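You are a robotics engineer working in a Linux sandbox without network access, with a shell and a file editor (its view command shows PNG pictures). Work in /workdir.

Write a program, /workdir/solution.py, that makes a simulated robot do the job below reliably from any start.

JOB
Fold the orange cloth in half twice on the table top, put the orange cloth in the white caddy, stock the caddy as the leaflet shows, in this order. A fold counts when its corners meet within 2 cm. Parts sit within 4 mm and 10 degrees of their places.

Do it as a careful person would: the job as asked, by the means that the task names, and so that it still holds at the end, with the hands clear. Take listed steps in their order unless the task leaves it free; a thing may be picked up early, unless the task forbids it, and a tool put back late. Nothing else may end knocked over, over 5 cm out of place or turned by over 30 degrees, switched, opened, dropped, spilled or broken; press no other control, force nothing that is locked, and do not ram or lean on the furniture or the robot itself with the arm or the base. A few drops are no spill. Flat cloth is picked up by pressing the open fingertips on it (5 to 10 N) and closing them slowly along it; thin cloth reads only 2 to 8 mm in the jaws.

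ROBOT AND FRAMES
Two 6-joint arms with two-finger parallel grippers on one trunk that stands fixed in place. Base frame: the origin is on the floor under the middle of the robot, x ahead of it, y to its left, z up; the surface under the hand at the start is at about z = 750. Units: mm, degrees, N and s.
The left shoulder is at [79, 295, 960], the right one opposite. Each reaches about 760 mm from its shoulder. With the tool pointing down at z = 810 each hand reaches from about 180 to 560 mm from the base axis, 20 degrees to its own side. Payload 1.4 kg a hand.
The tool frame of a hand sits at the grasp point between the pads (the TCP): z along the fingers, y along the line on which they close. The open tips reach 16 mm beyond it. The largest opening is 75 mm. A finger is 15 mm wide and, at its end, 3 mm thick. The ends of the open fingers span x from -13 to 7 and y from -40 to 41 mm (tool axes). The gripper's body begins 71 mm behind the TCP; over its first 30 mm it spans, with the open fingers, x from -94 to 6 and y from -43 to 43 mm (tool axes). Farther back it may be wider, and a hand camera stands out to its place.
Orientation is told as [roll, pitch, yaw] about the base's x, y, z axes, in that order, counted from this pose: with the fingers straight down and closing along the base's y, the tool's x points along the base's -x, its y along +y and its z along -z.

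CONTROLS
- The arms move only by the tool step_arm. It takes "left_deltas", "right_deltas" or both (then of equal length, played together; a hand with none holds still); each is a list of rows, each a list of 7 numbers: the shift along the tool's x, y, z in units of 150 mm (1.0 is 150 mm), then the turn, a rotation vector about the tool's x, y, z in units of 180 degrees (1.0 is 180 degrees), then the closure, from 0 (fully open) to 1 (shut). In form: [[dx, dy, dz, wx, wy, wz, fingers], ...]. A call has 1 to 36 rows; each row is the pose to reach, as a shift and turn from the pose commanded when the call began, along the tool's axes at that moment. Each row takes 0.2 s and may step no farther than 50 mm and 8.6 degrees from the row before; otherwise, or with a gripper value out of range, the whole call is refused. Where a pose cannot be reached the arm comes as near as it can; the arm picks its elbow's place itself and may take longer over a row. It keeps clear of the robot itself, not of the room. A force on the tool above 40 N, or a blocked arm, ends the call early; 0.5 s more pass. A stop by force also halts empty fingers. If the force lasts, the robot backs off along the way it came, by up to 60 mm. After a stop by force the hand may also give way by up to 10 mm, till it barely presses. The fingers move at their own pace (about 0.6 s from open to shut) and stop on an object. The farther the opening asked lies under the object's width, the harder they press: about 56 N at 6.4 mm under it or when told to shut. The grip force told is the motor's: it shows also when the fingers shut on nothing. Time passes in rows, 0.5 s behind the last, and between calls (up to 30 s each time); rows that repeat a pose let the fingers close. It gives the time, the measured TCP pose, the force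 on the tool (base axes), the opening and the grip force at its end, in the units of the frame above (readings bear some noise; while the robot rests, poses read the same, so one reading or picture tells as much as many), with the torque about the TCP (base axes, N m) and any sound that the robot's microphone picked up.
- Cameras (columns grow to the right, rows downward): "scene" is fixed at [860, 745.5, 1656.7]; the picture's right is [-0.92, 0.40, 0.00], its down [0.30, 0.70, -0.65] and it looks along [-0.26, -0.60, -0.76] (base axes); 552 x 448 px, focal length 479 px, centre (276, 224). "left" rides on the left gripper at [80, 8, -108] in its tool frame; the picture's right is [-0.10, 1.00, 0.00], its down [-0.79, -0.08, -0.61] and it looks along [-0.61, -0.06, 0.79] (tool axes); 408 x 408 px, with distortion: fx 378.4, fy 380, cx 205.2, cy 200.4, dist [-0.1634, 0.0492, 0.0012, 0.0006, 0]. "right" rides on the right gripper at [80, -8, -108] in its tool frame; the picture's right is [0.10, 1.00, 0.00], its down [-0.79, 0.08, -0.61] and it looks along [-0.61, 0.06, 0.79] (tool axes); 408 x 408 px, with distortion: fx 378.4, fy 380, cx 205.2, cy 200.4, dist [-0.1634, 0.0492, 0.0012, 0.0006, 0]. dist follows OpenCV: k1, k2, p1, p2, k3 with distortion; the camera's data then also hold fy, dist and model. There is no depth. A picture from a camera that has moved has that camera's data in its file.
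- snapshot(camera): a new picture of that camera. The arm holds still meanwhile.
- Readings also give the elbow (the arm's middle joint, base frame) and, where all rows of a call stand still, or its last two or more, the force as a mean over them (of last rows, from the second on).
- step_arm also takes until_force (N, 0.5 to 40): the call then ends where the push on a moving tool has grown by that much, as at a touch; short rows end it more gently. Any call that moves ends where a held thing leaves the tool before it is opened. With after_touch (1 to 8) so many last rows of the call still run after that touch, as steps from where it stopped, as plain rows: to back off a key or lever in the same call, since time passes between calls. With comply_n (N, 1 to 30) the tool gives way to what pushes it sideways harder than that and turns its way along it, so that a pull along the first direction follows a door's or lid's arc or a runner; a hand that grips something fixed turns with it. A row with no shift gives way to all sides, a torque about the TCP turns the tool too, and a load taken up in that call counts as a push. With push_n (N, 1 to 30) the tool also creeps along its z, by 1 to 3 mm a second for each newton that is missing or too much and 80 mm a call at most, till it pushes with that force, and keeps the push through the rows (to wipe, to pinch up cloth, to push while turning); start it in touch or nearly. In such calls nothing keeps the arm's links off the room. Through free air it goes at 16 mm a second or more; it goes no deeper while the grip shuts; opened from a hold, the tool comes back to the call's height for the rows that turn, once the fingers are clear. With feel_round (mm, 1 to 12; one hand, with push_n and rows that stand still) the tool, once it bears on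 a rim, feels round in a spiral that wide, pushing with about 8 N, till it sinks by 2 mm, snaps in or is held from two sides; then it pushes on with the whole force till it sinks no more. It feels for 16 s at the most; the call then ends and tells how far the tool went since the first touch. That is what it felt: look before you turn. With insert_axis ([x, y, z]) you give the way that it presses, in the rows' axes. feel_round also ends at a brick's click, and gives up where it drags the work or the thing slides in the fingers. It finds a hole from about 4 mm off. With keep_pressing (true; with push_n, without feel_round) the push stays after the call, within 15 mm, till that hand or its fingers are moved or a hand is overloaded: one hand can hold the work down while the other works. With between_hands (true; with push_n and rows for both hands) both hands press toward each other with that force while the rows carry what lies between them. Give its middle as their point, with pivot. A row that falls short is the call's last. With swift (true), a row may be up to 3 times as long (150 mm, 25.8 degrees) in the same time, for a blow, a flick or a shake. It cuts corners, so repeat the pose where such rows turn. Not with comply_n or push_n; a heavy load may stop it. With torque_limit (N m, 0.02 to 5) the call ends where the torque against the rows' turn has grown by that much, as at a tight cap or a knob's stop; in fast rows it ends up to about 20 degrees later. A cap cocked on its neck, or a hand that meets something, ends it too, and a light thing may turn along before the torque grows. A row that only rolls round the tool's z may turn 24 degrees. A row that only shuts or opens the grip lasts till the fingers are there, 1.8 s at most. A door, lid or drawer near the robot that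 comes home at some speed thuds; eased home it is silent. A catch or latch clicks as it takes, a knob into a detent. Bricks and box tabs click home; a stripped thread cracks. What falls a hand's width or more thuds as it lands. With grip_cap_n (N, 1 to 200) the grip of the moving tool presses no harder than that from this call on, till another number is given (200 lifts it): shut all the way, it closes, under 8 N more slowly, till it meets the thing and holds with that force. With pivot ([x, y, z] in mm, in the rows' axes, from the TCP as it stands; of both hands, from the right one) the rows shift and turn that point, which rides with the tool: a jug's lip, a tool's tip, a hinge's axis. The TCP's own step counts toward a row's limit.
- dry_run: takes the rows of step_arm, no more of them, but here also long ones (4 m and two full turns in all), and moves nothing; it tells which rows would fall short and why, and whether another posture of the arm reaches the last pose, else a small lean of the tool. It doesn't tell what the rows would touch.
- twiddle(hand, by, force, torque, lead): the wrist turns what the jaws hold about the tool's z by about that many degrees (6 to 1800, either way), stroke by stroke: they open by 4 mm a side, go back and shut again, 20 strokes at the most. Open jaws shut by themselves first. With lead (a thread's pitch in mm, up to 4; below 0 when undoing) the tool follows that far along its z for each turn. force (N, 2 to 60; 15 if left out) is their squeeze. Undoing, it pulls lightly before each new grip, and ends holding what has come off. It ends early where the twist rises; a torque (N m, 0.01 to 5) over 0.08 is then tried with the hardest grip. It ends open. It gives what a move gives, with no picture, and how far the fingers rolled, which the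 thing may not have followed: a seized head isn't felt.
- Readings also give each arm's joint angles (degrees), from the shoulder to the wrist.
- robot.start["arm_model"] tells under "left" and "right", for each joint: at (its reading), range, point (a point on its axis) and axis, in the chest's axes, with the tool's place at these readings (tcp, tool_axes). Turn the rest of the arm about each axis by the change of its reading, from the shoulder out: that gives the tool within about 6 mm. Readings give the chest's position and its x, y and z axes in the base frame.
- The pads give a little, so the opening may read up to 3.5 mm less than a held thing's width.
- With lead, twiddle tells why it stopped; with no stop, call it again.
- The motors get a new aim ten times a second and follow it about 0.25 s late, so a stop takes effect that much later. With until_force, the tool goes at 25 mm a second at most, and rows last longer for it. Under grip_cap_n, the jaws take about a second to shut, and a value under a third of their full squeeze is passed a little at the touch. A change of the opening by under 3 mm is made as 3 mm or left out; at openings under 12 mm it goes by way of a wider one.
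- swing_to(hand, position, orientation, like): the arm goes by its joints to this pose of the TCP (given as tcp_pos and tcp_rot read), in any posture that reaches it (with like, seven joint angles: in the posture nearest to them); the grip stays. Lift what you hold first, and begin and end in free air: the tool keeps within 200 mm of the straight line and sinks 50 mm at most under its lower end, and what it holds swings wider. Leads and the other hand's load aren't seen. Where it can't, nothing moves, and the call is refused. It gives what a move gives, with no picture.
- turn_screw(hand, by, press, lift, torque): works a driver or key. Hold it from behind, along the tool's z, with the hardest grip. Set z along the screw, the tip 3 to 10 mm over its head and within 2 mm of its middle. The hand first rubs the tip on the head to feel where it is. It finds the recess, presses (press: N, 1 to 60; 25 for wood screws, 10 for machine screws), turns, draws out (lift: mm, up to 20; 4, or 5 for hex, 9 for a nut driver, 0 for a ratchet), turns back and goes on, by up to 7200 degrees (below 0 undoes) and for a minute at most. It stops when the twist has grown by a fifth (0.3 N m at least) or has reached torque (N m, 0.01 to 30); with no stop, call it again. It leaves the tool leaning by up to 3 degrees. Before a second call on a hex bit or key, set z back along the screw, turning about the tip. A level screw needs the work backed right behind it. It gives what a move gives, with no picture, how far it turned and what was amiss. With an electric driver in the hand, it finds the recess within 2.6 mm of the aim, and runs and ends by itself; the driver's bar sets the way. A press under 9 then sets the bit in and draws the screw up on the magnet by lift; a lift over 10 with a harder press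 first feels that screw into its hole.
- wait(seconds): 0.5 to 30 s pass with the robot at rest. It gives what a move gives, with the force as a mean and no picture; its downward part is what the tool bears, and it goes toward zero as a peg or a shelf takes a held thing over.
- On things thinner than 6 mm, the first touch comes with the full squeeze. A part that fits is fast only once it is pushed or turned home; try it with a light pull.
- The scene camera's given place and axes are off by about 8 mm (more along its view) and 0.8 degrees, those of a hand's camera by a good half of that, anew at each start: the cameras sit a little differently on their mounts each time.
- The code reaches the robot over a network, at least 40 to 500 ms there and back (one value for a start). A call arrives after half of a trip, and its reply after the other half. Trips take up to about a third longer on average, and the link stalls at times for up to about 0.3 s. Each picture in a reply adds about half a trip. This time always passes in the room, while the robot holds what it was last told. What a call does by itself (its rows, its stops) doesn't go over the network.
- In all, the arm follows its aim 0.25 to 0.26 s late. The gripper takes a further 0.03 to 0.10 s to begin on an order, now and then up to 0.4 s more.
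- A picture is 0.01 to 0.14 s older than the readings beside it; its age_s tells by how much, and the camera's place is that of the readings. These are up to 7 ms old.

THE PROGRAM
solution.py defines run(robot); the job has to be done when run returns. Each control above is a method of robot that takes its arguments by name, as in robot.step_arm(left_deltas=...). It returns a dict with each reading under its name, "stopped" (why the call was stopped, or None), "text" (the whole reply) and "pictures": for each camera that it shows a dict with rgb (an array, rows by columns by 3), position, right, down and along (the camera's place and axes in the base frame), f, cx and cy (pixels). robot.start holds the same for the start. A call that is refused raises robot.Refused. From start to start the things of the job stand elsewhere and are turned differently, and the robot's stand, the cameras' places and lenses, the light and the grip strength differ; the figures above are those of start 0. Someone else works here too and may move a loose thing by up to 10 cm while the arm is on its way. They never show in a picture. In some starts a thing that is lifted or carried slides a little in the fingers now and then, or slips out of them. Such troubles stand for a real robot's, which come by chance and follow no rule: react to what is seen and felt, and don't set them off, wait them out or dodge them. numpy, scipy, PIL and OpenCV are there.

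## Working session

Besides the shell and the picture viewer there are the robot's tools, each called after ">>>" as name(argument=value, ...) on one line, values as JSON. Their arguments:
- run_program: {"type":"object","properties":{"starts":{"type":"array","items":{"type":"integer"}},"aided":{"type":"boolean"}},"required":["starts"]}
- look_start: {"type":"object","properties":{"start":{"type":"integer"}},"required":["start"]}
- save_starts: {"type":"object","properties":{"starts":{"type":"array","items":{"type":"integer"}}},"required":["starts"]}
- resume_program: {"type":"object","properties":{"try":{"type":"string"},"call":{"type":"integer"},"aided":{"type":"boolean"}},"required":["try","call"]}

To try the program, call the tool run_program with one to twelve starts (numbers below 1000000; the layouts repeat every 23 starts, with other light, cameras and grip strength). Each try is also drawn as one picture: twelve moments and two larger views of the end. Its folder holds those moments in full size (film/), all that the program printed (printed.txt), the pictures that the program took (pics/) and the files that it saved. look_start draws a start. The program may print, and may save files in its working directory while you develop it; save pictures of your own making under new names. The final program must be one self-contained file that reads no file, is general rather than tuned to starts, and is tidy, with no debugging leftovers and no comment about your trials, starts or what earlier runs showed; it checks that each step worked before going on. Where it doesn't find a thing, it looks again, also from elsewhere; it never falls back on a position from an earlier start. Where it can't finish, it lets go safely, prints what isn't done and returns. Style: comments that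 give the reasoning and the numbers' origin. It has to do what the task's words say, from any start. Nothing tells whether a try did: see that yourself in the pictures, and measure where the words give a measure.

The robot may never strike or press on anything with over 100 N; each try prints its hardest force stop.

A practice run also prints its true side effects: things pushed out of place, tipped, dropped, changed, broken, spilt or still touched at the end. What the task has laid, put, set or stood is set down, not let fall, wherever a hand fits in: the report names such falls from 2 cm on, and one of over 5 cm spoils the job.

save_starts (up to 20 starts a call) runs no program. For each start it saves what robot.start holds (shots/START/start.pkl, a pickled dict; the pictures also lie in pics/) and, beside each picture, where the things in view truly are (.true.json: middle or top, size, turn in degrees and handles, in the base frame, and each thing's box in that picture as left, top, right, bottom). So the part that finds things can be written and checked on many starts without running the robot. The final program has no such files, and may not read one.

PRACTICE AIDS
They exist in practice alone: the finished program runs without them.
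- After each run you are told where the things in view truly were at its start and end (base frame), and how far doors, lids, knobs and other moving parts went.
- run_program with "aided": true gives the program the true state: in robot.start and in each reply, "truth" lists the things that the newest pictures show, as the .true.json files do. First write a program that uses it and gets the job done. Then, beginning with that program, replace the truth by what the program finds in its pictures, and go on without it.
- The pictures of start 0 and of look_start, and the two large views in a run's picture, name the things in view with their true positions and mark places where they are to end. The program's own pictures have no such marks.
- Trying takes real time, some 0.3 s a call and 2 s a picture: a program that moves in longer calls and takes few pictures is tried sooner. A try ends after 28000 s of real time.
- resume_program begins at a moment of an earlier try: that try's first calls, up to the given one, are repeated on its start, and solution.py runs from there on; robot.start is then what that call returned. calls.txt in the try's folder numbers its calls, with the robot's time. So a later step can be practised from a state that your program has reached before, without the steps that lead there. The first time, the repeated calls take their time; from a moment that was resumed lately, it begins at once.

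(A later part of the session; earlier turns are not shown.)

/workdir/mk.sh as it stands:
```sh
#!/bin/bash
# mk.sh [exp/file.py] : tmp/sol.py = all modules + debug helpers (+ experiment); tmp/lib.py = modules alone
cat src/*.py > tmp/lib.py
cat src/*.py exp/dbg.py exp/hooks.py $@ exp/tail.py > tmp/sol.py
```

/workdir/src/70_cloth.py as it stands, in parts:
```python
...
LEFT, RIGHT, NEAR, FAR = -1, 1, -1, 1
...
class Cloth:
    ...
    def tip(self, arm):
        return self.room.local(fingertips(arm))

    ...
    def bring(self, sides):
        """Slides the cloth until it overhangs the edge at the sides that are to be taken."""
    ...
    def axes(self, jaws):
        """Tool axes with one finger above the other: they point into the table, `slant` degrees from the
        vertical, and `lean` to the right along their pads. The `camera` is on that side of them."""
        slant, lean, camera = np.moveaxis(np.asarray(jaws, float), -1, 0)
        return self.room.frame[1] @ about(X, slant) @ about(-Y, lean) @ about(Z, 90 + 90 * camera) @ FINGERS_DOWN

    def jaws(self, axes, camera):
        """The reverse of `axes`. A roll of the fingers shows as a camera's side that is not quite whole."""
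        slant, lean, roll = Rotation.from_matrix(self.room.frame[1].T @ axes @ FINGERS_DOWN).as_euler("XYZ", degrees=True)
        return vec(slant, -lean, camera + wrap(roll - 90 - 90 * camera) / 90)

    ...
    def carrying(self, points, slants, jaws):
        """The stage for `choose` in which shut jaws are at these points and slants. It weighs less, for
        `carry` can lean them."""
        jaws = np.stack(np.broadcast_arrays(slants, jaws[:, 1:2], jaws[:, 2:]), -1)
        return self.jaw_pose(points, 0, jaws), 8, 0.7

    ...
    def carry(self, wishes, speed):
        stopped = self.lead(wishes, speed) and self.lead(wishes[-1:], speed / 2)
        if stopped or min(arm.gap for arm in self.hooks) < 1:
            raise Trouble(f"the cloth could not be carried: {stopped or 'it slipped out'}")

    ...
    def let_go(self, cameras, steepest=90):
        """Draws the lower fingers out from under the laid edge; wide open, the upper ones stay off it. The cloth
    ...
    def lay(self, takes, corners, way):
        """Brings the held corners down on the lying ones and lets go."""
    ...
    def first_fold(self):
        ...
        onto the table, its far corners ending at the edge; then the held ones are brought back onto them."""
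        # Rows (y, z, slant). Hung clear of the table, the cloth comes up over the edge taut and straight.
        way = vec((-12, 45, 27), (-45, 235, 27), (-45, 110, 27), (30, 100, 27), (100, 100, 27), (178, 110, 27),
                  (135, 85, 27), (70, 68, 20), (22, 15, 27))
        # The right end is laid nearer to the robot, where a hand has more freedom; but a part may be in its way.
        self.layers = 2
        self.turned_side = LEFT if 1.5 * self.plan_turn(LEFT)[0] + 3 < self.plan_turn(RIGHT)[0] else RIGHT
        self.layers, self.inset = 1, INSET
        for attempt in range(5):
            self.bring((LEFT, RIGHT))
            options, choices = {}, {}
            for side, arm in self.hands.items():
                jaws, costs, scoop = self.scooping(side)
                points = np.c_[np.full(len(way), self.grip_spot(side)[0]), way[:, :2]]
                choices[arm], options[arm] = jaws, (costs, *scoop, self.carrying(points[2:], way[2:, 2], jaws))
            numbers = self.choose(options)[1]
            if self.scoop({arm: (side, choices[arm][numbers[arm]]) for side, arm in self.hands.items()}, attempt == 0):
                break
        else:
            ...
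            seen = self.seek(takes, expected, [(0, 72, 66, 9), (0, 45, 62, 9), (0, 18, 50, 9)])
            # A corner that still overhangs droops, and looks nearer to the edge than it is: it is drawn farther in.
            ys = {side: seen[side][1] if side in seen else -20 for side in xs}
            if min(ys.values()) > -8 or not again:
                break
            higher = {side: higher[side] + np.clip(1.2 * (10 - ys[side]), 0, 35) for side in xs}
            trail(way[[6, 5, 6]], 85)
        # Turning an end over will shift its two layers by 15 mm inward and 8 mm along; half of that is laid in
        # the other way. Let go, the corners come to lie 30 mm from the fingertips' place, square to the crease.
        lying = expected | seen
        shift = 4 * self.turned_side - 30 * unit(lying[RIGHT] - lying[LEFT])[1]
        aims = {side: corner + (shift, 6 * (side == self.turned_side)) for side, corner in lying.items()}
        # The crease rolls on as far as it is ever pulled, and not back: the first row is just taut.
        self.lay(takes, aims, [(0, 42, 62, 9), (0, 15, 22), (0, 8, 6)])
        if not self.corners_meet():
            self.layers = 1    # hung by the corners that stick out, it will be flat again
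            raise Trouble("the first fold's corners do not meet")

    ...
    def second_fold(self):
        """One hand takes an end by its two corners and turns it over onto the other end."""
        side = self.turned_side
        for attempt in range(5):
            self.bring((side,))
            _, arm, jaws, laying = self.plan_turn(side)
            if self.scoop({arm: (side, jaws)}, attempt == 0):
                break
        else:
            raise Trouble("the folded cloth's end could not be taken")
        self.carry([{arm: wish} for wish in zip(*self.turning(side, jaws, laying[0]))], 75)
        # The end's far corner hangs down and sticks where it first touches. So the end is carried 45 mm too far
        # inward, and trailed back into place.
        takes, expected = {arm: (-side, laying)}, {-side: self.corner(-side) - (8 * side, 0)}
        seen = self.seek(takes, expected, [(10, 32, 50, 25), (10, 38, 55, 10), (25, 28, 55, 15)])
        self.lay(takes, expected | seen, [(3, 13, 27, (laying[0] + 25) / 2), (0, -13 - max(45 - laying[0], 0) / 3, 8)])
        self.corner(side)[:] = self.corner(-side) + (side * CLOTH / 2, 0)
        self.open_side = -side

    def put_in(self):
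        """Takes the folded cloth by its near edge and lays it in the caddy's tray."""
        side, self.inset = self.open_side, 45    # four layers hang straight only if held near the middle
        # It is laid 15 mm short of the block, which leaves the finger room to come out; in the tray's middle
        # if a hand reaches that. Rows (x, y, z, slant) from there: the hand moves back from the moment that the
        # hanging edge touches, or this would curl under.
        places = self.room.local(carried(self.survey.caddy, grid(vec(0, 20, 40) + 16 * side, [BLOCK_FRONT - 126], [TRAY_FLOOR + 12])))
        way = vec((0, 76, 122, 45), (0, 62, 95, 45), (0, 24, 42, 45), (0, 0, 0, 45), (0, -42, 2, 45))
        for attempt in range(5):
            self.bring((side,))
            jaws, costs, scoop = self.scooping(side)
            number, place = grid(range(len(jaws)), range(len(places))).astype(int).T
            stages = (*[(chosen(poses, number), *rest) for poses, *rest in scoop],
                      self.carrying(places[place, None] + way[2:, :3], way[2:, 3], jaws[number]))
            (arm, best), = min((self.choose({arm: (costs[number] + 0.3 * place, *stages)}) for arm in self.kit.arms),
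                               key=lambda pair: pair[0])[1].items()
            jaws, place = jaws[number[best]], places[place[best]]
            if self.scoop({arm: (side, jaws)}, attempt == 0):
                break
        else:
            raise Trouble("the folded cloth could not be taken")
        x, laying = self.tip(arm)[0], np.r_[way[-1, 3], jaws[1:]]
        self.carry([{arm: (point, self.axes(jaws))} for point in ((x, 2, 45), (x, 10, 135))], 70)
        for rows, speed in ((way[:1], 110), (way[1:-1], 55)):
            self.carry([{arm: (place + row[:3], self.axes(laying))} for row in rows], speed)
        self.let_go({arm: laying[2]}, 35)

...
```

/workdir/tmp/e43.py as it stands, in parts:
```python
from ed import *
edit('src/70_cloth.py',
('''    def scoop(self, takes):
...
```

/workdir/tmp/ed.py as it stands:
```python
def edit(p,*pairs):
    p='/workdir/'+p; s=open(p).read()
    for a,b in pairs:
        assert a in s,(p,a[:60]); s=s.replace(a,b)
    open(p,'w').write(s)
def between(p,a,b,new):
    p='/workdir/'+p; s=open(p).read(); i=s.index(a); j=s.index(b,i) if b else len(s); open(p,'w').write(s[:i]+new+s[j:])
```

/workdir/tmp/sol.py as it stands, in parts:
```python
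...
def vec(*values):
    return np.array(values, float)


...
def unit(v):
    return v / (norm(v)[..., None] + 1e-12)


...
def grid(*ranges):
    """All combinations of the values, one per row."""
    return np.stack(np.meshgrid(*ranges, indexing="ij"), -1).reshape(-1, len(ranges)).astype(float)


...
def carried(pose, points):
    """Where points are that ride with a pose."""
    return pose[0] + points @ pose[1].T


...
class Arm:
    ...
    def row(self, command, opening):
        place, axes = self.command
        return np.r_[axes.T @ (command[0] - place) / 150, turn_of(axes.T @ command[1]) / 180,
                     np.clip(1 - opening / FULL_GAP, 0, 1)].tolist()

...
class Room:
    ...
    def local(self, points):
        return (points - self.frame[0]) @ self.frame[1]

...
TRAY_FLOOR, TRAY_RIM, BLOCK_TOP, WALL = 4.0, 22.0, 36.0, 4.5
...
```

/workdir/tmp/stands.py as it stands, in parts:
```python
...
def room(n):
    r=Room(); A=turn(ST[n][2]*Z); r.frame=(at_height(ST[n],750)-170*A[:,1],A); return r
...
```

```bash
cd /workdir; cat exp/r3.py; cat tmp/q.json | head -c 1500; echo; grep -l "" runs/05[7-9]*/printed.txt | xargs tail -n 8
```

```text
exec(open('/workdir/exp/r1.py').read().split('def pop(')[0])
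exec('def pop('+open('/workdir/exp/r1.py').read().split('def pop(')[1].split('def run(')[0])
def run(robot):
    q=pop(); S,C=restore(robot,q['run'],q['pic']); C.layers=4; arm=S.arms['left']; R=S.arms['right']; jaws=vec(*q['jaws']); arm.load=vec((*FINGERTIPS,3))
    S.room.things['kit']=np.c_[S.room.at(*grid((470,520,570,620),(60,130,200)).T,60),np.full(12,75)]
    arm.swing(shifted(arm.pose,3*Z)); C.hooks[arm]=vec(-45,-16); R.swing(shifted(R.pose,3*Z)); C.open_side=-1; C.inset=45
    o=[3,0,1,2]
    def offs(): T=TC(); return (T[o,:2]-T[3,:2])[1:].T.ravel()
    def ax(sl): return C.axes(np.r_[sl,jaws[1:]])
    before=np.array(q['before'],float); out=[]
    for name in q['order']:
        v=q['V'][name]; place=vec(192,v.get('y',40),0); x=C.tip(arm)[0]
        C.carry([{arm:(p,C.axes(jaws))} for p in ((x,2,45),(x,10,135))],70)
        C.carry([{arm:(place+v['way'][0][:3],ax(v['way'][0][3]))}],110)
        C.carry([{arm:(place+r[:3],ax(r[3]))} for r in v['way'][1:]],v.get('speed',55))
        S.picture(arm); t=C.tip(arm); laid=offs(); T0=TC()
        if 'go' in v:
            C.unhook(); rows=np.array(v['go'],float); rows[0,3]=arm.gap; tr(C,arm,rows+np.r_[t,0,0],jaws,v.get('gospeed',45))
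        else: _lg(C,{arm:jaws[2]},v.get('steep',35))
        S.picture(arm); T=TC(); d=offs()-before
        r=dict(v=name,tip=t,d=d,dl=laid-before,z=T[o,2],moved=T[3,1]-T0[3,1],before=before,pic=len(LOG)-1); out.append(r); pickle.dump(out,open('res.pkl','wb'))
        _print(name,'z',round(t[2]),'dy',d[3:].round(),'zb',round(T[3,2]),end='| ')
        if max(gaps(6))>38: break
        C.corners=vec(T[3,:2],T[3,:2]+(123,0))
        for k in range(4):
            C.bring((-1,)); before=offs()
            if _scoop(C,{arm:(-1,jaws)},False): break
        else: break
_print=print
[]
==> runs/057_start2514/printed.txt <==
D z 20 dy [  1.  -7. -14.] zb 3| E z 17 dy [11.  8.  2.] zb 3| 
==> runs/058_start2507/printed.txt <==
E z 15 dy [  3.  -2. -11.] zb 3| F z 22 dy [  1.  -4. -13.] zb 3| D z 20 dy [ 2.  1. -6.] zb 3| 
==> runs/059_start2526/printed.txt <==
F z 21 dy [ 5.  2. -9.] zb 3| D z 18 dy [ 2.  1. -8.] zb 3| E z 15 dy [6. 6. 1.] zb 3| F z 23 dy [ 4.  4. -6.] zb 3| 
```

```bash
cd /workdir; cat src/25_shape.py
```

```text
# ------------------------------------------------------------------ keeping clear

# The hand as balls (x, y, z, radius) in tool axes, after pictures of it. For a finger, y counts
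# outward from its pad.
FINGER_BALLS = np.array([(x, out, z, r) for z, out, r, xs in (
    (13, 1.5, 3, (-2, 4)), (0, 2, 4, (-13, -4, 4)), (-15, 3, 5, (-22, -9, 4)), (-32, 5, 7, (-32, -14, 4)),
    (-50, 9, 10, (-55, -35, -15, 3)), (-61, 12, 12, (-92, -72, -50, -25, 0))) for x in xs], float)
BODY_BALLS = np.array([*[(x, y, -78, 16) for x in (-80, -44, -8) for y in (-30, 0, 30)],
                       *[(-44, 0, z, 31) for z in (-105, -135, -165, -185)], (-82, 0, -100, 25),
                       *[(x, 0, -108, 8) for x in (0, 20, 40, 60)], (80, 0, -108, 24)], float)
# Behind the wrist, as far as dry_run keeps the other arm off: its motor, its link, the forearm and the elbow.
# Rows give the way back along upper arm, forearm and link, the way across the link, and the radius.
ARM_BALLS = np.array([(0, 0, 0, 70, 34), (0, 0, 0.6 * WRIST_LINK, 0, 48),
                      *[(0, s, WRIST_LINK, 0, 40 if s < 250 else 75) for s in range(0, 260, 50)]])
TIP_BALLS = 10    # so many of the first balls are the fingers' ends
FINGERTIPS = vec(2, 0, 16)
SIGHT = unit(vec(-0.42, 0, 0.91))    # tool axes: the middle of what the camera sees past the open fingers
# Where a hand waits: drawn back to its own side, out of the other's way and of the scene camera's view.
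PARKED = {"left": (vec(230, 470, 1000), tool(20, 20)), "right": (vec(230, -470, 1000), tool(-20, 20))}


def body(arm, pose, gap):
    """The hand, its load and the forearm as balls in the base frame."""
    finger = FINGER_BALLS + vec(0, gap / 2, 0, 0)
    hand = np.vstack([np.stack([finger, finger * vec(1, -1, 1, 1)], 1).reshape(-1, 4), BODY_BALLS, arm.load])
    q = inverse(arm.side, pose)
    ways = np.concatenate([links(q), links(q + vec(0, 0, 0, 90, 0, 0))[..., 2:, :]], -2)
    forearm = (pose[0] + pose[1] @ WRIST_IN_TOOL)[..., None, :] - ARM_BALLS[:, :4] @ ways
    centres = np.concatenate([pose[0][..., None, :] + hand[:, :3] @ pose[1].swapaxes(-1, -2), forearm], -2)
    radii = np.broadcast_to(np.r_[hand[:, 3], ARM_BALLS[:, 4]], centres.shape[:-1])
    return np.concatenate([centres, radii[..., None]], -1)


def clearance(balls, others):
    """For each ball, the air between it and the nearest of the others."""
    a, b = balls[..., :3], others[..., :3]
    squares = (a * a).sum(-1)[..., None] + (b * b).sum(-1)[..., None, :] - 2 * a @ b.swapaxes(-1, -2)
    return (np.sqrt(np.maximum(squares, 0)) - others[..., None, :, 3]).min(-1) - balls[..., 3]


def box(pose, xs, ys, zs):
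    """A box over these ranges in a pose's frame, as its middle's pose and its half sizes."""
    low, high = np.array([xs, ys, zs], float).T
    return (carried(pose, (low + high) / 2), pose[1]), (high - low) / 2


def off_box(balls, pose, half):
    beyond = abs((balls[..., :3] - pose[0]) @ pose[1]) - half
    return norm(np.maximum(beyond, 0)) + np.minimum(beyond.max(-1), 0) - balls[..., 3]


def placed(point, axes, anchor=FINGERTIPS):
    """The pose with these axes that brings `anchor` (tool axes) to `point`."""
    place = point - (axes @ anchor[..., None])[..., 0]
    return place, np.broadcast_to(axes, (*place.shape, 3))


def fingertips(arm):
    return carried(arm.pose, FINGERTIPS)


class Room:
    """What the hands keep clear of, by name: boxes, and things made of balls. Its frame has its origin
    on the table's near edge, x along that edge to the right and y into the table."""

    def __init__(self, arms):
        self.arms, self.frame = arms, None
        self.berth = 0    # mm that are kept from the things over and above the margins
        base = np.zeros(3), np.eye(3)
        # The robot's beam and turrets reach as far as dry_run lets a hand come. Until the table has
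        # been searched, the hands stay above bottle height.
        self.boxes = {"beam": [box(base, (-100, 173), (-440, 440), (755, 858))],
                      "unknown": [box(base, (0, 2000), (-2000, 2000), (0, TABLE_Z + 125))]}
        self.things = {"turrets": np.array([(*place[:2], z, 75) for place in TURRET.values() for z in (880, 940)])}

    def at(self, x, y, z=0.0):
        return carried(self.frame, np.stack(np.broadcast_arrays(x, y, z), -1))

    def local(self, points):
        return (points - self.frame[0]) @ self.frame[1]

    def other(self, arm):
        return next(other for other in self.arms.values() if other is not arm)

    def air(self, balls, but=()):
        """For each ball of a hand, the air around it. The fingers' ends may touch the table."""
        gaps = [clearance(balls, np.vstack([thing for name, thing in self.things.items() if name not in but])) - self.berth]
        for name, boxes in self.boxes.items():
            for one in boxes if name not in but else ():
                gaps.append(off_box(balls, *one))
                if name == "table":
                    gaps[-1] += 4    # its height is well known
                    gaps[-1][..., :TIP_BALLS] = 100
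        return np.min(gaps, 0)

    def misfits(self, arm, pose, gap, but=(), margin=10):
        """By how much a pose comes too near to the joints' limits and to all that is not named in `but`."""
        balls, other, q = body(arm, pose, gap), self.other(arm), arm.joints(pose)
        # The robot refuses to come near its beam, and goes by the motors' readings.
        beam = off_box(body(arm, forward(arm.side, q), gap), *self.boxes["beam"][0]).min(-1, keepdims=True)
        out = [6 - joint_room(q), (margin - self.air(balls, but)) / 3, 2 * (3 - beam)]
        if other.side not in but:
            out.append(crowding(balls, body(other, other.pose, other.gap)))
        return np.maximum(np.concatenate(out, -1), 0)

    def strain(self, *args, **options):
        return (self.misfits(*args, **options) ** 2).sum(-1)

    def contrive(self, wishes, gap, like):
        """Turns each hand as little as need be about its fingertips, so that it is within reach and clear;
        least readily about the line on which it closes, which would twist the cloth. A wish is (point, axes)
        by arm. Returns the poses by arm."""
        but = [arm.side for arm in wishes]

        def poses(x):
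            return {arm: placed(point, axes @ turn(x[..., 3 * i:3 * i + 3]))
                    for i, (arm, (point, axes)) in enumerate(wishes.items())}

        def misses(x):
            tried = poses(x)
            out = [x / np.tile((40, 10, 20), len(wishes)), *[self.misfits(arm, pose, gap, but) for arm, pose in tried.items()]]
            if len(tried) == 2:
                out.append(crowding(*[body(arm, pose, gap) for arm, pose in tried.items()]))
            return np.concatenate(out, -1)

        def slope(step):
            tried = misses(start + step + 0.01 * np.eye(len(step) + 1, len(step), -1))
            return (tried[1:] - tried[0]).T / 0.01

        start = np.concatenate([turn_of(axes.T @ like[arm][1]) for arm, (_, axes) in wishes.items()])
        fit = least_squares(lambda step: misses(start + step), 0 * start, slope, x_scale=10, ftol=1e-3, max_nfev=25)
        return poses(start + fit.x)

    def route(self, arm, goal, but=()):
        """The clearest of the ways that rise, go over by the joints and come down, and its strain."""
        start, gap = arm.pose, max(arm.gap, arm.opening)
        ends = self.strain(arm, stacked([start, goal]), gap, but, margin=18).max()    # no way avoids these

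        def rise(pose, height, back, aside):
            way = Z - back * pose[1][:, 2] * vec(1, 1, 0) - back * toward(arm.bearing(pose[0]))
            way += aside * toward(heading(pose[0] - self.other(arm).pose[0]))
            q = arm.joints(shifted(pose, np.outer(np.linspace(0, height, int(height / 25) + 1), way)), 16)
            # Where the wrist would come near a limit, the hand leans instead.
            q[:, 3:] = np.clip(q, np.minimum(JOINT_LOW + 6, q[0]), np.maximum(JOINT_HIGH - 6, q[0]))[:, 3:]
            return list(zip(*flawed(arm.side, q, arm.flaws)))

        best = (np.inf, None, None)
        asides = (0,) if self.other(arm).side in but else (0, 0.9)
        weights = vec(1, 1, 900, 200) / 150
        for up, down, back, aside in sorted(grid(*[(0, 45, 95, 150, 210)] * 2, (0, 0.35), asides), key=weights.dot):
            detour = weights @ (up, down, back, aside)
            if best[0] < detour + 0.3:
                break
            first, last = rise(start, up, back, aside), rise(goal, down, back, aside)[::-1]
            way = [*first[1:], *arm.arc(first[-1], last[0]), *last[1:]]
            strains = self.strain(arm, stacked(way), gap, but, margin=18)
            # Going straight up or down beside a thing is safe at any distance, crossing is not.
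            strain = max(strains.max() - ends, 0) + strains[len(first) - 1:-len(last)].sum()
            best = min(best, (strain + detour, strain, way), key=lambda option: option[0])
        return best[2], best[1]

    def travel(self, arm, goal, but=(), opening=None, speed=230, ask=True):
        """Takes a hand through free air to a pose; an empty other hand that is in the way is parked."""
        other = self.other(arm)
        way, strain = self.route(arm, goal, (*but, other.side))
        if crowding(body(arm, stacked(way), arm.gap), body(other, other.pose, other.gap)).any():
            if ask and not len(other.load):
                self.park(other, ask=False)
            way, strain = self.route(arm, goal, but)
        if strain > 300:
            raise Trouble(f"the {arm.side} hand has no clear way")
        stopped = arm.move(*way, speed=speed, opening=opening)
        if stopped == "out of reach":    # the robot finds the arms too near to each other
            self.step_aside(arm)
            stopped = arm.move(*self.route(arm, goal, but)[0], speed=speed)
        if stopped:
            raise Trouble(f"the {arm.side} hand was stopped on its way: {stopped}")

    def step_aside(self, arm):
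        """Moves a hand by 60 mm to where it has the most room."""
        poses = placed(arm.pose[0] + 60 * unit(grid((-1, 0, 1), (-1, 0, 1), (0.3, 1))), arm.pose[1], np.zeros(3))
        arm.move(chosen(poses, self.strain(arm, poses, arm.gap, margin=25).argmin()), speed=100)

    def park(self, arm, ask=True):
        if apart(arm.pose, PARKED[arm.side])[0] > 40:
            self.travel(arm, PARKED[arm.side], ask=ask)


def crowding(balls, others):
    """By how much two arms are too near. The robot's own check refuses moves from about 15 mm on, and goes
    by the motors' readings."""
    return np.maximum(40 - clearance(balls, others), 0) / 3
```

```bash
cd /workdir/tmp; cat > e_a.py <<'EOF'
from ed import *
between('src/70_cloth.py','        # It is laid 15 mm short of the block','        for attempt in range(5):\n            self.bring((side,))\n            jaws, costs','''        # It is laid in the tray's middle if a hand reaches that. Rows (y, z, slant) from there: once the hanging
        # edge touches, the hand moves back well ahead of it, or the lower half would fold under. A flat hand
        # bends the layers least, and so shifts them least.
        places = self.room.local(carried(self.survey.caddy, grid(vec(0, 20, 40) + 16 * side, [-48], [TRAY_FLOOR])))
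        way = np.c_[np.zeros(5), vec((88, 134, 50), (85, 100, 55), (45, 84, 60), (15, 55, 62), (0, 25, 62))]
''')
edit('src/70_cloth.py',
("self.carrying(places[place, None] + way[2:, :3], way[2:, 3], jaws[number]))","self.carrying(places[place, None] + way[1::3, :3], way[1::3, 3], jaws[number]))"),
('''        x, laying = self.tip(arm)[0], np.r_[way[-1, 3], jaws[1:]]
''','''        x = self.tip(arm)[0]
'''),
('''        for rows, speed in ((way[:1], 110), (way[1:-1], 55)):
            self.carry([{arm: (place + row[:3], self.axes(laying))} for row in rows], speed)
        self.let_go({arm: laying[2]}, 35)''','''        for rows, speed in ((way[:1], 110), (way[1:], 55)):
            self.carry([{arm: (place + row[:3], self.axes((row[3], *jaws[1:])))} for row in rows], speed)
        self.let_go({arm: jaws[2]}, 35)'''),
('''        shift = 4 * self.turned_side - 30 * unit(lying[RIGHT] - lying[LEFT])[1]
        aims = {side: corner + (shift, 6 * (side == self.turned_side)) for side, corner in lying.items()}''',
'''        shift = 3 * self.turned_side - 2 - 30 * unit(lying[RIGHT] - lying[LEFT])[1]
        aims = {side: corner + (shift, 7 * (side == self.turned_side) - 5 * (side == RIGHT)) for side, corner in lying.items()}'''),
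)
EOF
python e_a.py; cd ..; python tmp/f3.py 043; cat exp/h1.py
```

```text
2507 1 pre [ 8. -1.] [ 7. 14.] laid [ 9. -2.  8.  2.  8. -1.] free [ 8. -2.  7.  1. 12. -2.] brought [ 8. -2.  7.  1. 12. -2.] in [ 4.  2. -2.  6.  7. -6.] 69.4,15.7,1. 47.4,-19.9,1.
2511 1 pre [6. 6.] [ 8. 19.] laid [ 6.  5. -8.  2. -4. -3.] free [  5.   6. -11.   3.  -5.  -1.] brought [  5.   6. -11.   3.  -4.  -2.] in [  0.  11. -17.   9. -10.   0.] 69.1,26.6,1. 48.,-9.2,1.
2514 1 pre [9. 3.] [ 5. 18.] laid [ 5.  4.  4.  2.  1. -5.] free [ 5.  3.  5.  0.  8. -9.] brought [ 6.  4.  5.  0.  9. -8.] in [ -3.  10.  -2.  -1.   6. -11.] 68.9,17.1,1. 47.9,-29.8,1.
2515 1 pre [ 8. -3.] [ 4. 10.] laid [ 7. -4.  5. -1.  3. -4.] free [ 7. -3.  2. -5.  7. -5.] brought [ 7. -3.  2. -5.  9. -6.] in [ 2.  9. -8.  8.  6. -2.] 69.9,16.7,1. 47.5,-19.8,1.
2523 1 pre [9. 2.] [ 8. 17.] laid [ 8.  4. -4. 15. -2. 10.] free [  7.   3. -15.  19.  -7.  20.] brought [  7.   4. -16.  19.  -8.  20.] in [-23.  17. -44.  31. -36.  30.] 49.9,17.6,1. 48.9,-9.3,1.
2524 1 pre [4. 2.] [6. 6.] laid [ 2.  4.  2. 17.  2. 21.] free [ 3.  1.  0.  5.  0. 14.] brought [ 3.  2. -4.  7. -3. 16.] in [  3.   8. -10.  12.   1.   9.] 40.6,18.6,1. 46.6,-0.1,-1.
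2526 1 pre [6. 3.] [ 5. 12.] laid [5. 2. 6. 1. 2. 1.] free [ 5.  4. -1.  5.  1.  6.] brought [ 5.  4. -1.  5.  1.  6.] in [-10.  28. -21.  36. -15.  30.] 69.5,19.4,1. 47.5,-19.8,1.
mean pre [7. 2.] [ 6. 14.] laid [6. 2. 2. 5. 1. 3.] free [ 6.  2. -2.  4.  2.  3.] brought [ 6.  2. -3.  4.  2.  3.] in [ -4.  12. -15.  14.  -6.   7.]
std pre [2. 3.] [1. 4.] laid [2. 3. 5. 7. 4. 9.] free [ 2.  3.  8.  7.  6. 10.] brought [ 2.  3.  8.  7.  7. 10.] in [ 9.  8. 14. 13. 15. 16.]
put-in: brought, scooped, laid, free; y offsets then x offsets
2507 y [-2.  1. -2.] [2. 7. 2.] [-2. -1. -6.] [ 2.  6. -6.] x [ 8.  7. 12.] [7. 3. 9.] [6. 4. 8.] [ 4. -2.  7.] bottom corner [139. -17.  16.] laid-tip [-49.  -9.  -6.] free-tip [-43. -31.  -3.]
2511 y [ 6.  3. -2.] [8. 5. 0.] [8. 5. 1.] [11.  9.  0.] x [  5. -11.  -4.] [  4. -14.  -9.] [  4. -15. -10.] [  0. -17. -10.] bottom corner [138. -15.  24.] laid-tip [-40. -16.  -1.] free-tip [-36. -28. -17.]
2514 y [ 4.  0. -8.] [12.  9. -1.] [12. 12.  4.] [ 10.  -1. -11.] x [6. 5. 9.] [3. 5. 6.] [-1.  0.  1.] [-3. -2.  6.] bottom corner [136. -15.  24.] laid-tip [-44. -18.  -2.] free-tip [-46. -28.   2.]
2515 y [-3. -5. -6.] [ 2.  0. -3.] [5. 3. 2.] [ 9.  8. -2.] x [7. 2. 9.] [ 5. -2.  4.] [ 3. -4.  2.] [ 2. -8.  6.] bottom corner [136. -14.  20.] laid-tip [-47. -21.  -2.] free-tip [-48. -32. -16.]
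2523 y [ 4. 19. 20.] [ 9. 16. 20.] [23. 32. 34.] [17. 31. 30.] x [  7. -16.  -8.] [  2. -19. -11.] [-21. -43. -35.] [-23. -44. -36.] bottom corner [137. -21.  20.] laid-tip [-28. -33. -13.] free-tip [-24. -34. -19.]
2524 y [ 2.  7. 16.] [ 5. 13. 17.] [ 4. 11. 13.] [ 8. 12.  9.] x [ 3. -4. -3.] [ 2. -7. -1.] [ 2. -7.  1.] [  3. -10.   1.] bottom corner [137. -20.  29.] laid-tip [-44. -24.   4.] free-tip [-48. -32. -16.]
2526 y [4. 5. 6.] [6. 7. 7.] [ 8. 10. 10.] [28. 36. 30.] x [ 5. -1.  1.] [ 4. -6. -3.] [ 3. -6. -3.] [-10. -21. -15.] bottom corner [134. -12.  24.] laid-tip [-42. -17.  -0.] free-tip [-36. -47.  -2.]
_pt=Cloth.plan_turn
def explain(s,side,arm,jaws,laying):
    _,_,scoop=s.scooping(side,(-side,)); J=jaws[None]
    way=s.scoop_way(side,J[:,0])[:,[0,2,3,6],:3]
    st=[(s.jaw_pose(way[:,:3],70,J[:,None]),70),(s.jaw_pose(way[:,3:],30,J[:,None]),30),(s.jaw_pose(way[:,3:],4,J[:,None]),4)]
    over,axes=s.turning(side,J,laying[None,0]); st.append((placed(s.room.at(*over.T),axes),8))
    points=np.r_[s.grip_spot(-side),s.top]+vec((0,18,8),(0,-20,8),(0,52,50))
    st.append(s.carrying(points,np.c_[laying[0],laying[0],25],laying[None])[:2])
    for (poses,gap),n in zip(st,'scoop mid shut turn lay'.split()):
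        for k in range(poses[0].shape[1]):
            p=chosen(poses,(0,k)); q=arm.joints(p); b=body(arm,p,gap); beam=off_box(body(arm,forward(arm.side,q),gap),*s.room.boxes['beam'][0])
            air=s.room.air(b)
            print(n,k,'q',q.round(),'room',joint_room(q).min().round(),joint_room(q).argmin(),'air',air.min().round(),air.argmin(),'beam',beam.min().round(),beam.argmin(),'strain',s.room.strain(arm,p,gap,('right','left')).round())
def plan_turn(s,side):
    r=_pt(s,side); print(); print(side,s.inset,round(r[0]),r[1].side,r[2],r[3],s.corners.ravel()); explain(s,side,*r[1:]); return r
Cloth.plan_turn=plan_turn
Cloth.bring=lambda *a:1/0
```

```bash
cd /workdir/tmp; cat > e_b.py <<'EOF'
from ed import *
edit('src/70_cloth.py',
('''        self.lay(takes, expected | seen, [(3, 13, 27, (laying[0] + 25) / 2), (0, -13 - max(45 - laying[0], 0) / 3, 8)])''',
'''        # A steep hand drags the lying half out with it. The top layer is left 5 mm inward, as it will slip
        # outward by 10 mm when the stack is bent in the hand.
        self.lay(takes, expected | seen, [(3, 13, 27, (laying[0] + 25) / 2), (0, -6 - (70 - laying[0]) / 2, 8)])'''),
('''        # the other way. Let go, the corners come to lie 30 mm from the fingertips' place, square to the crease.
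''','''        # the other way. Let go, the corners come to lie 30 mm from the fingertips' place, square to the crease,
        # 2 mm to the right, and the right one 5 mm inward.
'''))
EOF
python e_b.py; cd ..; ./mk.sh exp/h1.py; for k in 13 20 21; do python fake.py $k 2>&1 | grep -v "^ \|Traceback\|Zero" | cut -c1-170; done; cat fake.py | head -60
```

```text
-1 22.0 212 left [30. 40.  1.] [ 30. -40.  -1.] [142.   0. 388.   0.]
scoop 0 q [ 60.  41. 105.  62. 131.  -8.] room 26.0 3 air 60.0 30 beam 61.0 28 strain 0.0
scoop 1 q [ 60.  54. 104.  51. 131.  -8.] room 37.0 3 air 9.0 41 beam 30.0 58 strain 0.0
scoop 2 q [ 57.  55. 101.  50. 132. -12.] room 38.0 3 air 0.0 31 beam 50.0 58 strain 17.0
mid 0 q [ 58.  52. 103.  52. 132. -11.] room 36.0 3 air 4.0 30 beam 47.0 58 strain 4.0
shut 0 q [ 59.  53. 104.  51. 131.  -9.] room 37.0 3 air 4.0 30 beam 35.0 58 strain 9.0
turn 0 q [ 56.  29. 127.  25. 132. -10.] room 46.0 4 air 22.0 58 beam 22.0 58 strain 0.0
turn 1 q [ 50.   6. 147.   6. 129.  -5.] room 28.0 2 air 1.0 58 beam 1.0 58 strain 19.0
turn 2 q [ 38. -14. 160.  -5. 120.   2.] room 15.0 2 air -12.0 58 beam -12.0 58 strain 953.0
turn 3 q [ 16. -28. 166.  -7. 102.  11.] room 9.0 2 air -12.0 58 beam -12.0 58 strain 901.0
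turn 4 q [ -9. -24. 164.  -7.  80.  21.] room 11.0 2 air 8.0 58 beam 8.0 58 strain 0.0
turn 5 q [-27.  -7. 155.  -3.  62.  29.] room 20.0 2 air 40.0 58 beam 40.0 58 strain 0.0
lay 0 q [-47.  41. 126.  31.  44.  25.] room 42.0 4 air -7.0 31 beam 47.0 52 strain 36.0
lay 1 q [-53.  39. 130.  33.  46.  17.] room 44.0 4 air 11.0 30 beam 12.0 52 strain 0.0
lay 2 q [-41.  35. 118.  41.  46.  34.] room 44.0 4 air 11.0 59 beam 101.0 46 strain 0.0

1 22.0 120 left [ 30. -40.  -1.] [70. 40.  1.] [142.   0. 388.   0.]
scoop 0 q [-50.  28. 128.  44.  45.  20.] room 43.0 4 air 35.0 39 beam 35.0 39 strain 0.0
scoop 1 q [-50.  44. 128.  28.  45.  20.] room 43.0 4 air 4.0 30 beam 23.0 52 strain 6.0
scoop 2 q [-47.  45. 125.  27.  44.  25.] room 42.0 4 air -5.0 41 beam 45.0 58 strain 46.0
mid 0 q [-48.  42. 126.  30.  44.  23.] room 42.0 4 air 4.0 31 beam 39.0 52 strain 6.0
shut 0 q [-50.  43. 128.  29.  45.  21.] room 43.0 4 air -6.0 30 beam 27.0 52 strain 39.0
turn 0 q [-41.  17. 146.   8.  53.  30.] room 29.0 2 air 35.0 58 beam 35.0 58 strain 0.0
turn 1 q [-27. -10. 160.  -1.  69.  34.] room 15.0 2 air 21.0 58 beam 21.0 58 strain 0.0
turn 2 q [ -0. -27. 165.   0.  96.  36.] room 10.0 2 air 6.0 58 beam 6.0 58 strain 2.0
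turn 3 q [ 27. -20. 160.   1. 124.  35.] room 15.0 2 air -6.0 58 beam -6.0 58 strain 332.0
turn 4 q [ 44.  -1. 149.   4. 142.  30.] room 26.0 2 air -6.0 58 beam -6.0 58 strain 346.0
turn 5 q [ 52.  18. 135.  13. 152.  22.] room 26.0 4 air 2.0 58 beam 2.0 58 strain 12.0
lay 0 q [ 64.  64. 100.  61. 158.  33.] room 20.0 4 air -4.0 30 beam 2.0 58 strain 57.0
lay 1 q [ 70.  64. 101.  68. 154.  43.] room 20.0 3 air 2.0 58 beam 2.0 58 strain 12.0
lay 2 q [ 51.  48.  95.  61. 131. -21.] room 27.0 3 air 34.0 31 beam 118.0 58 strain 0.0
13 time 42 cpu 5.6

-1 22.0 218 left [30. 40.  1.] [ 30. -40.  -1.] [142.   0. 388.   0.]
scoop 0 q [ 60.  41. 105.  62. 131.  -8.] room 26.0 3 air 60.0 30 beam 61.0 28 strain 0.0
scoop 1 q [ 60.  54. 104.  51. 131.  -8.] room 37.0 3 air 9.0 41 beam 30.0 58 strain 0.0
scoop 2 q [ 57.  55. 101.  50. 132. -12.] room 38.0 3 air 0.0 31 beam 50.0 58 strain 17.0
mid 0 q [ 58.  52. 103.  52. 132. -11.] room 36.0 3 air 4.0 30 beam 47.0 58 strain 4.0
shut 0 q [ 59.  53. 104.  51. 131.  -9.] room 37.0 3 air 4.0 30 beam 35.0 58 strain 9.0
turn 0 q [ 56.  29. 127.  25. 132. -10.] room 46.0 4 air 22.0 58 beam 22.0 58 strain 0.0
turn 1 q [ 50.   6. 147.   6. 129.  -5.] room 28.0 2 air 1.0 58 beam 1.0 58 strain 19.0
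turn 2 q [ 38. -14. 160.  -5. 120.   2.] room 15.0 2 air -12.0 58 beam -12.0 58 strain 953.0
turn 3 q [ 16. -28. 166.  -7. 102.  11.] room 9.0 2 air -12.0 58 beam -12.0 58 strain 901.0
turn 4 q [ -9. -24. 164.  -7.  80.  21.] room 11.0 2 air 8.0 58 beam 8.0 58 strain 0.0
turn 5 q [-27.  -7. 155.  -3.  62.  29.] room 20.0 2 air 40.0 58 beam 40.0 58 strain 0.0
lay 0 q [-47.  41. 126.  31.  44.  25.] room 42.0 4 air -7.0 31 beam 47.0 52 strain 55.0
lay 1 q [-53.  39. 130.  33.  46.  17.] room 44.0 4 air 11.0 30 beam 12.0 52 strain 0.0
lay 2 q [-41.  35. 118.  41.  46.  34.] room 44.0 4 air 4.0 53 beam 101.0 46 strain 8.0

1 22.0 137 left [ 30. -40.  -1.] [70. 40.  1.] [142.   0. 388.   0.]
scoop 0 q [-50.  28. 128.  44.  45.  20.] room 43.0 4 air 34.0 30 beam 35.0 39 strain 0.0
scoop 1 q [-50.  44. 128.  28.  45.  20.] room 43.0 4 air 4.0 30 beam 23.0 52 strain 6.0
scoop 2 q [-47.  45. 125.  27.  44.  25.] room 42.0 4 air -10.0 59 beam 45.0 58 strain 91.0
mid 0 q [-48.  42. 126.  30.  44.  23.] room 42.0 4 air 1.0 59 beam 39.0 52 strain 15.0
shut 0 q [-50.  43. 128.  29.  45.  21.] room 43.0 4 air -6.0 30 beam 27.0 52 strain 39.0
turn 0 q [-41.  17. 146.   8.  53.  30.] room 29.0 2 air 35.0 58 beam 35.0 58 strain 0.0
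turn 1 q [-27. -10. 160.  -1.  69.  34.] room 15.0 2 air 21.0 58 beam 21.0 58 strain 0.0
turn 2 q [ -0. -27. 165.   0.  96.  36.] room 10.0 2 air 6.0 58 beam 6.0 58 strain 2.0
turn 3 q [ 27. -20. 160.   1. 124.  35.] room 15.0 2 air -6.0 58 beam -6.0 58 strain 332.0
turn 4 q [ 44.  -1. 149.   4. 142.  30.] room 26.0 2 air -6.0 58 beam -6.0 58 strain 346.0
turn 5 q [ 52.  18. 135.  13. 152.  22.] room 26.0 4 air 2.0 58 beam 2.0 58 strain 12.0
lay 0 q [ 64.  64. 100.  61. 158.  33.] room 20.0 4 air -4.0 30 beam 2.0 58 strain 57.0
lay 1 q [ 70.  64. 101.  68. 154.  43.] room 20.0 3 air 2.0 58 beam 2.0 58 strain 12.0
lay 2 q [ 51.  48.  95.  61. 131. -21.] room 27.0 3 air 34.0 31 beam 118.0 58 strain 0.0
20 time 64 cpu 6.0

-1 22.0 212 left [30. 40.  1.] [ 30. -40.  -1.] [142.   0. 388.   0.]
scoop 0 q [ 60.  41. 105.  62. 131.  -8.] room 26.0 3 air 60.0 30 beam 61.0 28 strain 0.0
scoop 1 q [ 60.  54. 104.  51. 131.  -8.] room 37.0 3 air 9.0 41 beam 30.0 58 strain 0.0
scoop 2 q [ 57.  55. 101.  50. 132. -12.] room 38.0 3 air 0.0 31 beam 50.0 58 strain 17.0
mid 0 q [ 58.  52. 103.  52. 132. -11.] room 36.0 3 air 4.0 30 beam 47.0 58 strain 4.0
shut 0 q [ 59.  53. 104.  51. 131.  -9.] room 37.0 3 air 4.0 30 beam 35.0 58 strain 9.0
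turn 0 q [ 56.  29. 127.  25. 132. -10.] room 46.0 4 air 22.0 58 beam 22.0 58 strain 0.0
turn 1 q [ 50.   6. 147.   6. 129.  -5.] room 28.0 2 air 1.0 58 beam 1.0 58 strain 19.0
turn 2 q [ 38. -14. 160.  -5. 120.   2.] room 15.0 2 air -12.0 58 beam -12.0 58 strain 953.0
turn 3 q [ 16. -28. 166.  -7. 102.  11.] room 9.0 2 air -12.0 58 beam -12.0 58 strain 901.0
turn 4 q [ -9. -24. 164.  -7.  80.  21.] room 11.0 2 air 8.0 58 beam 8.0 58 strain 0.0
turn 5 q [-27.  -7. 155.  -3.  62.  29.] room 20.0 2 air 40.0 58 beam 40.0 58 strain 0.0
lay 0 q [-47.  41. 126.  31.  44.  25.] room 42.0 4 air -7.0 31 beam 47.0 52 strain 36.0
lay 1 q [-53.  39. 130.  33.  46.  17.] room 44.0 4 air 11.0 30 beam 12.0 52 strain 0.0
lay 2 q [-41.  35. 118.  41.  46.  34.] room 44.0 4 air 6.0 30 beam 101.0 46 strain 2.0

1 22.0 120 left [ 30. -40.  -1.] [70. 40.  1.] [142.   0. 388.   0.]
scoop 0 q [-50.  28. 128.  44.  45.  20.] room 43.0 4 air 35.0 39 beam 35.0 39 strain 0.0
scoop 1 q [-50.  44. 128.  28.  45.  20.] room 43.0 4 air 4.0 30 beam 23.0 52 strain 6.0
scoop 2 q [-47.  45. 125.  27.  44.  25.] room 42.0 4 air -5.0 41 beam 45.0 58 strain 46.0
mid 0 q [-48.  42. 126.  30.  44.  23.] room 42.0 4 air 4.0 31 beam 39.0 52 strain 6.0
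shut 0 q [-50.  43. 128.  29.  45.  21.] room 43.0 4 air -6.0 30 beam 27.0 52 strain 39.0
turn 0 q [-41.  17. 146.   8.  53.  30.] room 29.0 2 air 35.0 58 beam 35.0 58 strain 0.0
turn 1 q [-27. -10. 160.  -1.  69.  34.] room 15.0 2 air 21.0 58 beam 21.0 58 strain 0.0
turn 2 q [ -0. -27. 165.   0.  96.  36.] room 10.0 2 air 6.0 58 beam 6.0 58 strain 2.0
turn 3 q [ 27. -20. 160.   1. 124.  35.] room 15.0 2 air -6.0 58 beam -6.0 58 strain 332.0
turn 4 q [ 44.  -1. 149.   4. 142.  30.] room 26.0 2 air -6.0 58 beam -6.0 58 strain 346.0
turn 5 q [ 52.  18. 135.  13. 152.  22.] room 26.0 4 air 2.0 58 beam 2.0 58 strain 12.0
lay 0 q [ 64.  64. 100.  61. 158.  33.] room 20.0 4 air -4.0 30 beam 2.0 58 strain 57.0
lay 1 q [ 70.  64. 101.  68. 154.  43.] room 20.0 3 air 2.0 58 beam 2.0 58 strain 12.0
lay 2 q [ 51.  48.  95.  61. 131. -21.] room 27.0 3 air 34.0 31 beam 118.0 58 strain 0.0
21 time 41 cpu 5.2
# kinematic stand-in for the robot, to catch plain bugs before a run
import pickle,sys,json,os,time,numpy as np
os.makedirs('/workdir/tmp/fk',exist_ok=True); os.chdir('/workdir/tmp/fk')
G={}; exec(compile(open('/workdir/tmp/sol.py').read(),'/workdir/tmp/sol.py','exec'),G)
class R:
    class Refused(Exception): pass
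    def __init__(s,n):
        s.start=pickle.load(open(f'/workdir/shots/{n}/start.pkl','rb')); s.start['truth']=json.load(open(f'/workdir/shots/{n}/pics/000_scene.true.json'))['things']
        s.c={h:(np.array(s.start[h+'_tcp_pos']),G['from_rpy'](s.start[h+'_tcp_rot'])) for h in('left','right')}; s.t=0; s.gap={h:75. for h in s.c}
        s.m={h:G['stated_mount'](s,h) for h in s.c}
    def rep(s):
        r=dict(s.start); r['stopped']=None; r['text']=''; r['time_s']=round(s.t,1); r['pictures']=dict(r['pictures'])
        for h,(p,A) in s.c.items():
            r[h+'_tcp_pos']=p.tolist(); r[h+'_tcp_rot']=G['to_rpy'](A).tolist(); c=G['compose']((p,A),s.m[h]); r[h+'_finger_gap']=max(s.gap[h],3)
            r['pictures'][h]=dict(r['pictures'][h],position=c[0],right=c[1][:,0],down=c[1][:,1],along=c[1][:,2])
        return r
    def step_arm(s,**k):
        for h in s.c:
            if h+'_deltas' in k:
                d=np.array(k[h+'_deltas']); assert len(d)<=36; p,A=s.c[h]; s.c[h]=(p+A@d[-1,:3]*150,A@G['turn'](d[-1,3:6]*180)); s.gap[h]=75*(1-d[-1,6]); assert 0<=d[:,6].min()<=d[:,6].max()<=1
        s.t+=len(d)*.2+.7; return s.rep()
    def swing_to(s,hand,position,orientation): s.c[hand]=(np.array(position),G['from_rpy'](orientation)); s.t+=2.5; return s.rep()
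    def snapshot(s,camera): s.t+=.3; return s.rep()
    def wait(s,seconds): s.t+=seconds; return s.rep()
G["Survey"].see_caddy=lambda s,*a:True
G["Survey"].see_edge=lambda s,*a:True
G['true_mount']=lambda v,m:m
if os.path.exists('/workdir/exp/fakes.py'): exec(open('/workdir/exp/fakes.py').read(),G)
for n in sys.argv[1:]: r=R(int(n)); t=time.process_time(); G['START']=int(n); G['run'](r); print(n,'time',round(r.t),'cpu',round(time.process_time()-t,1))
```

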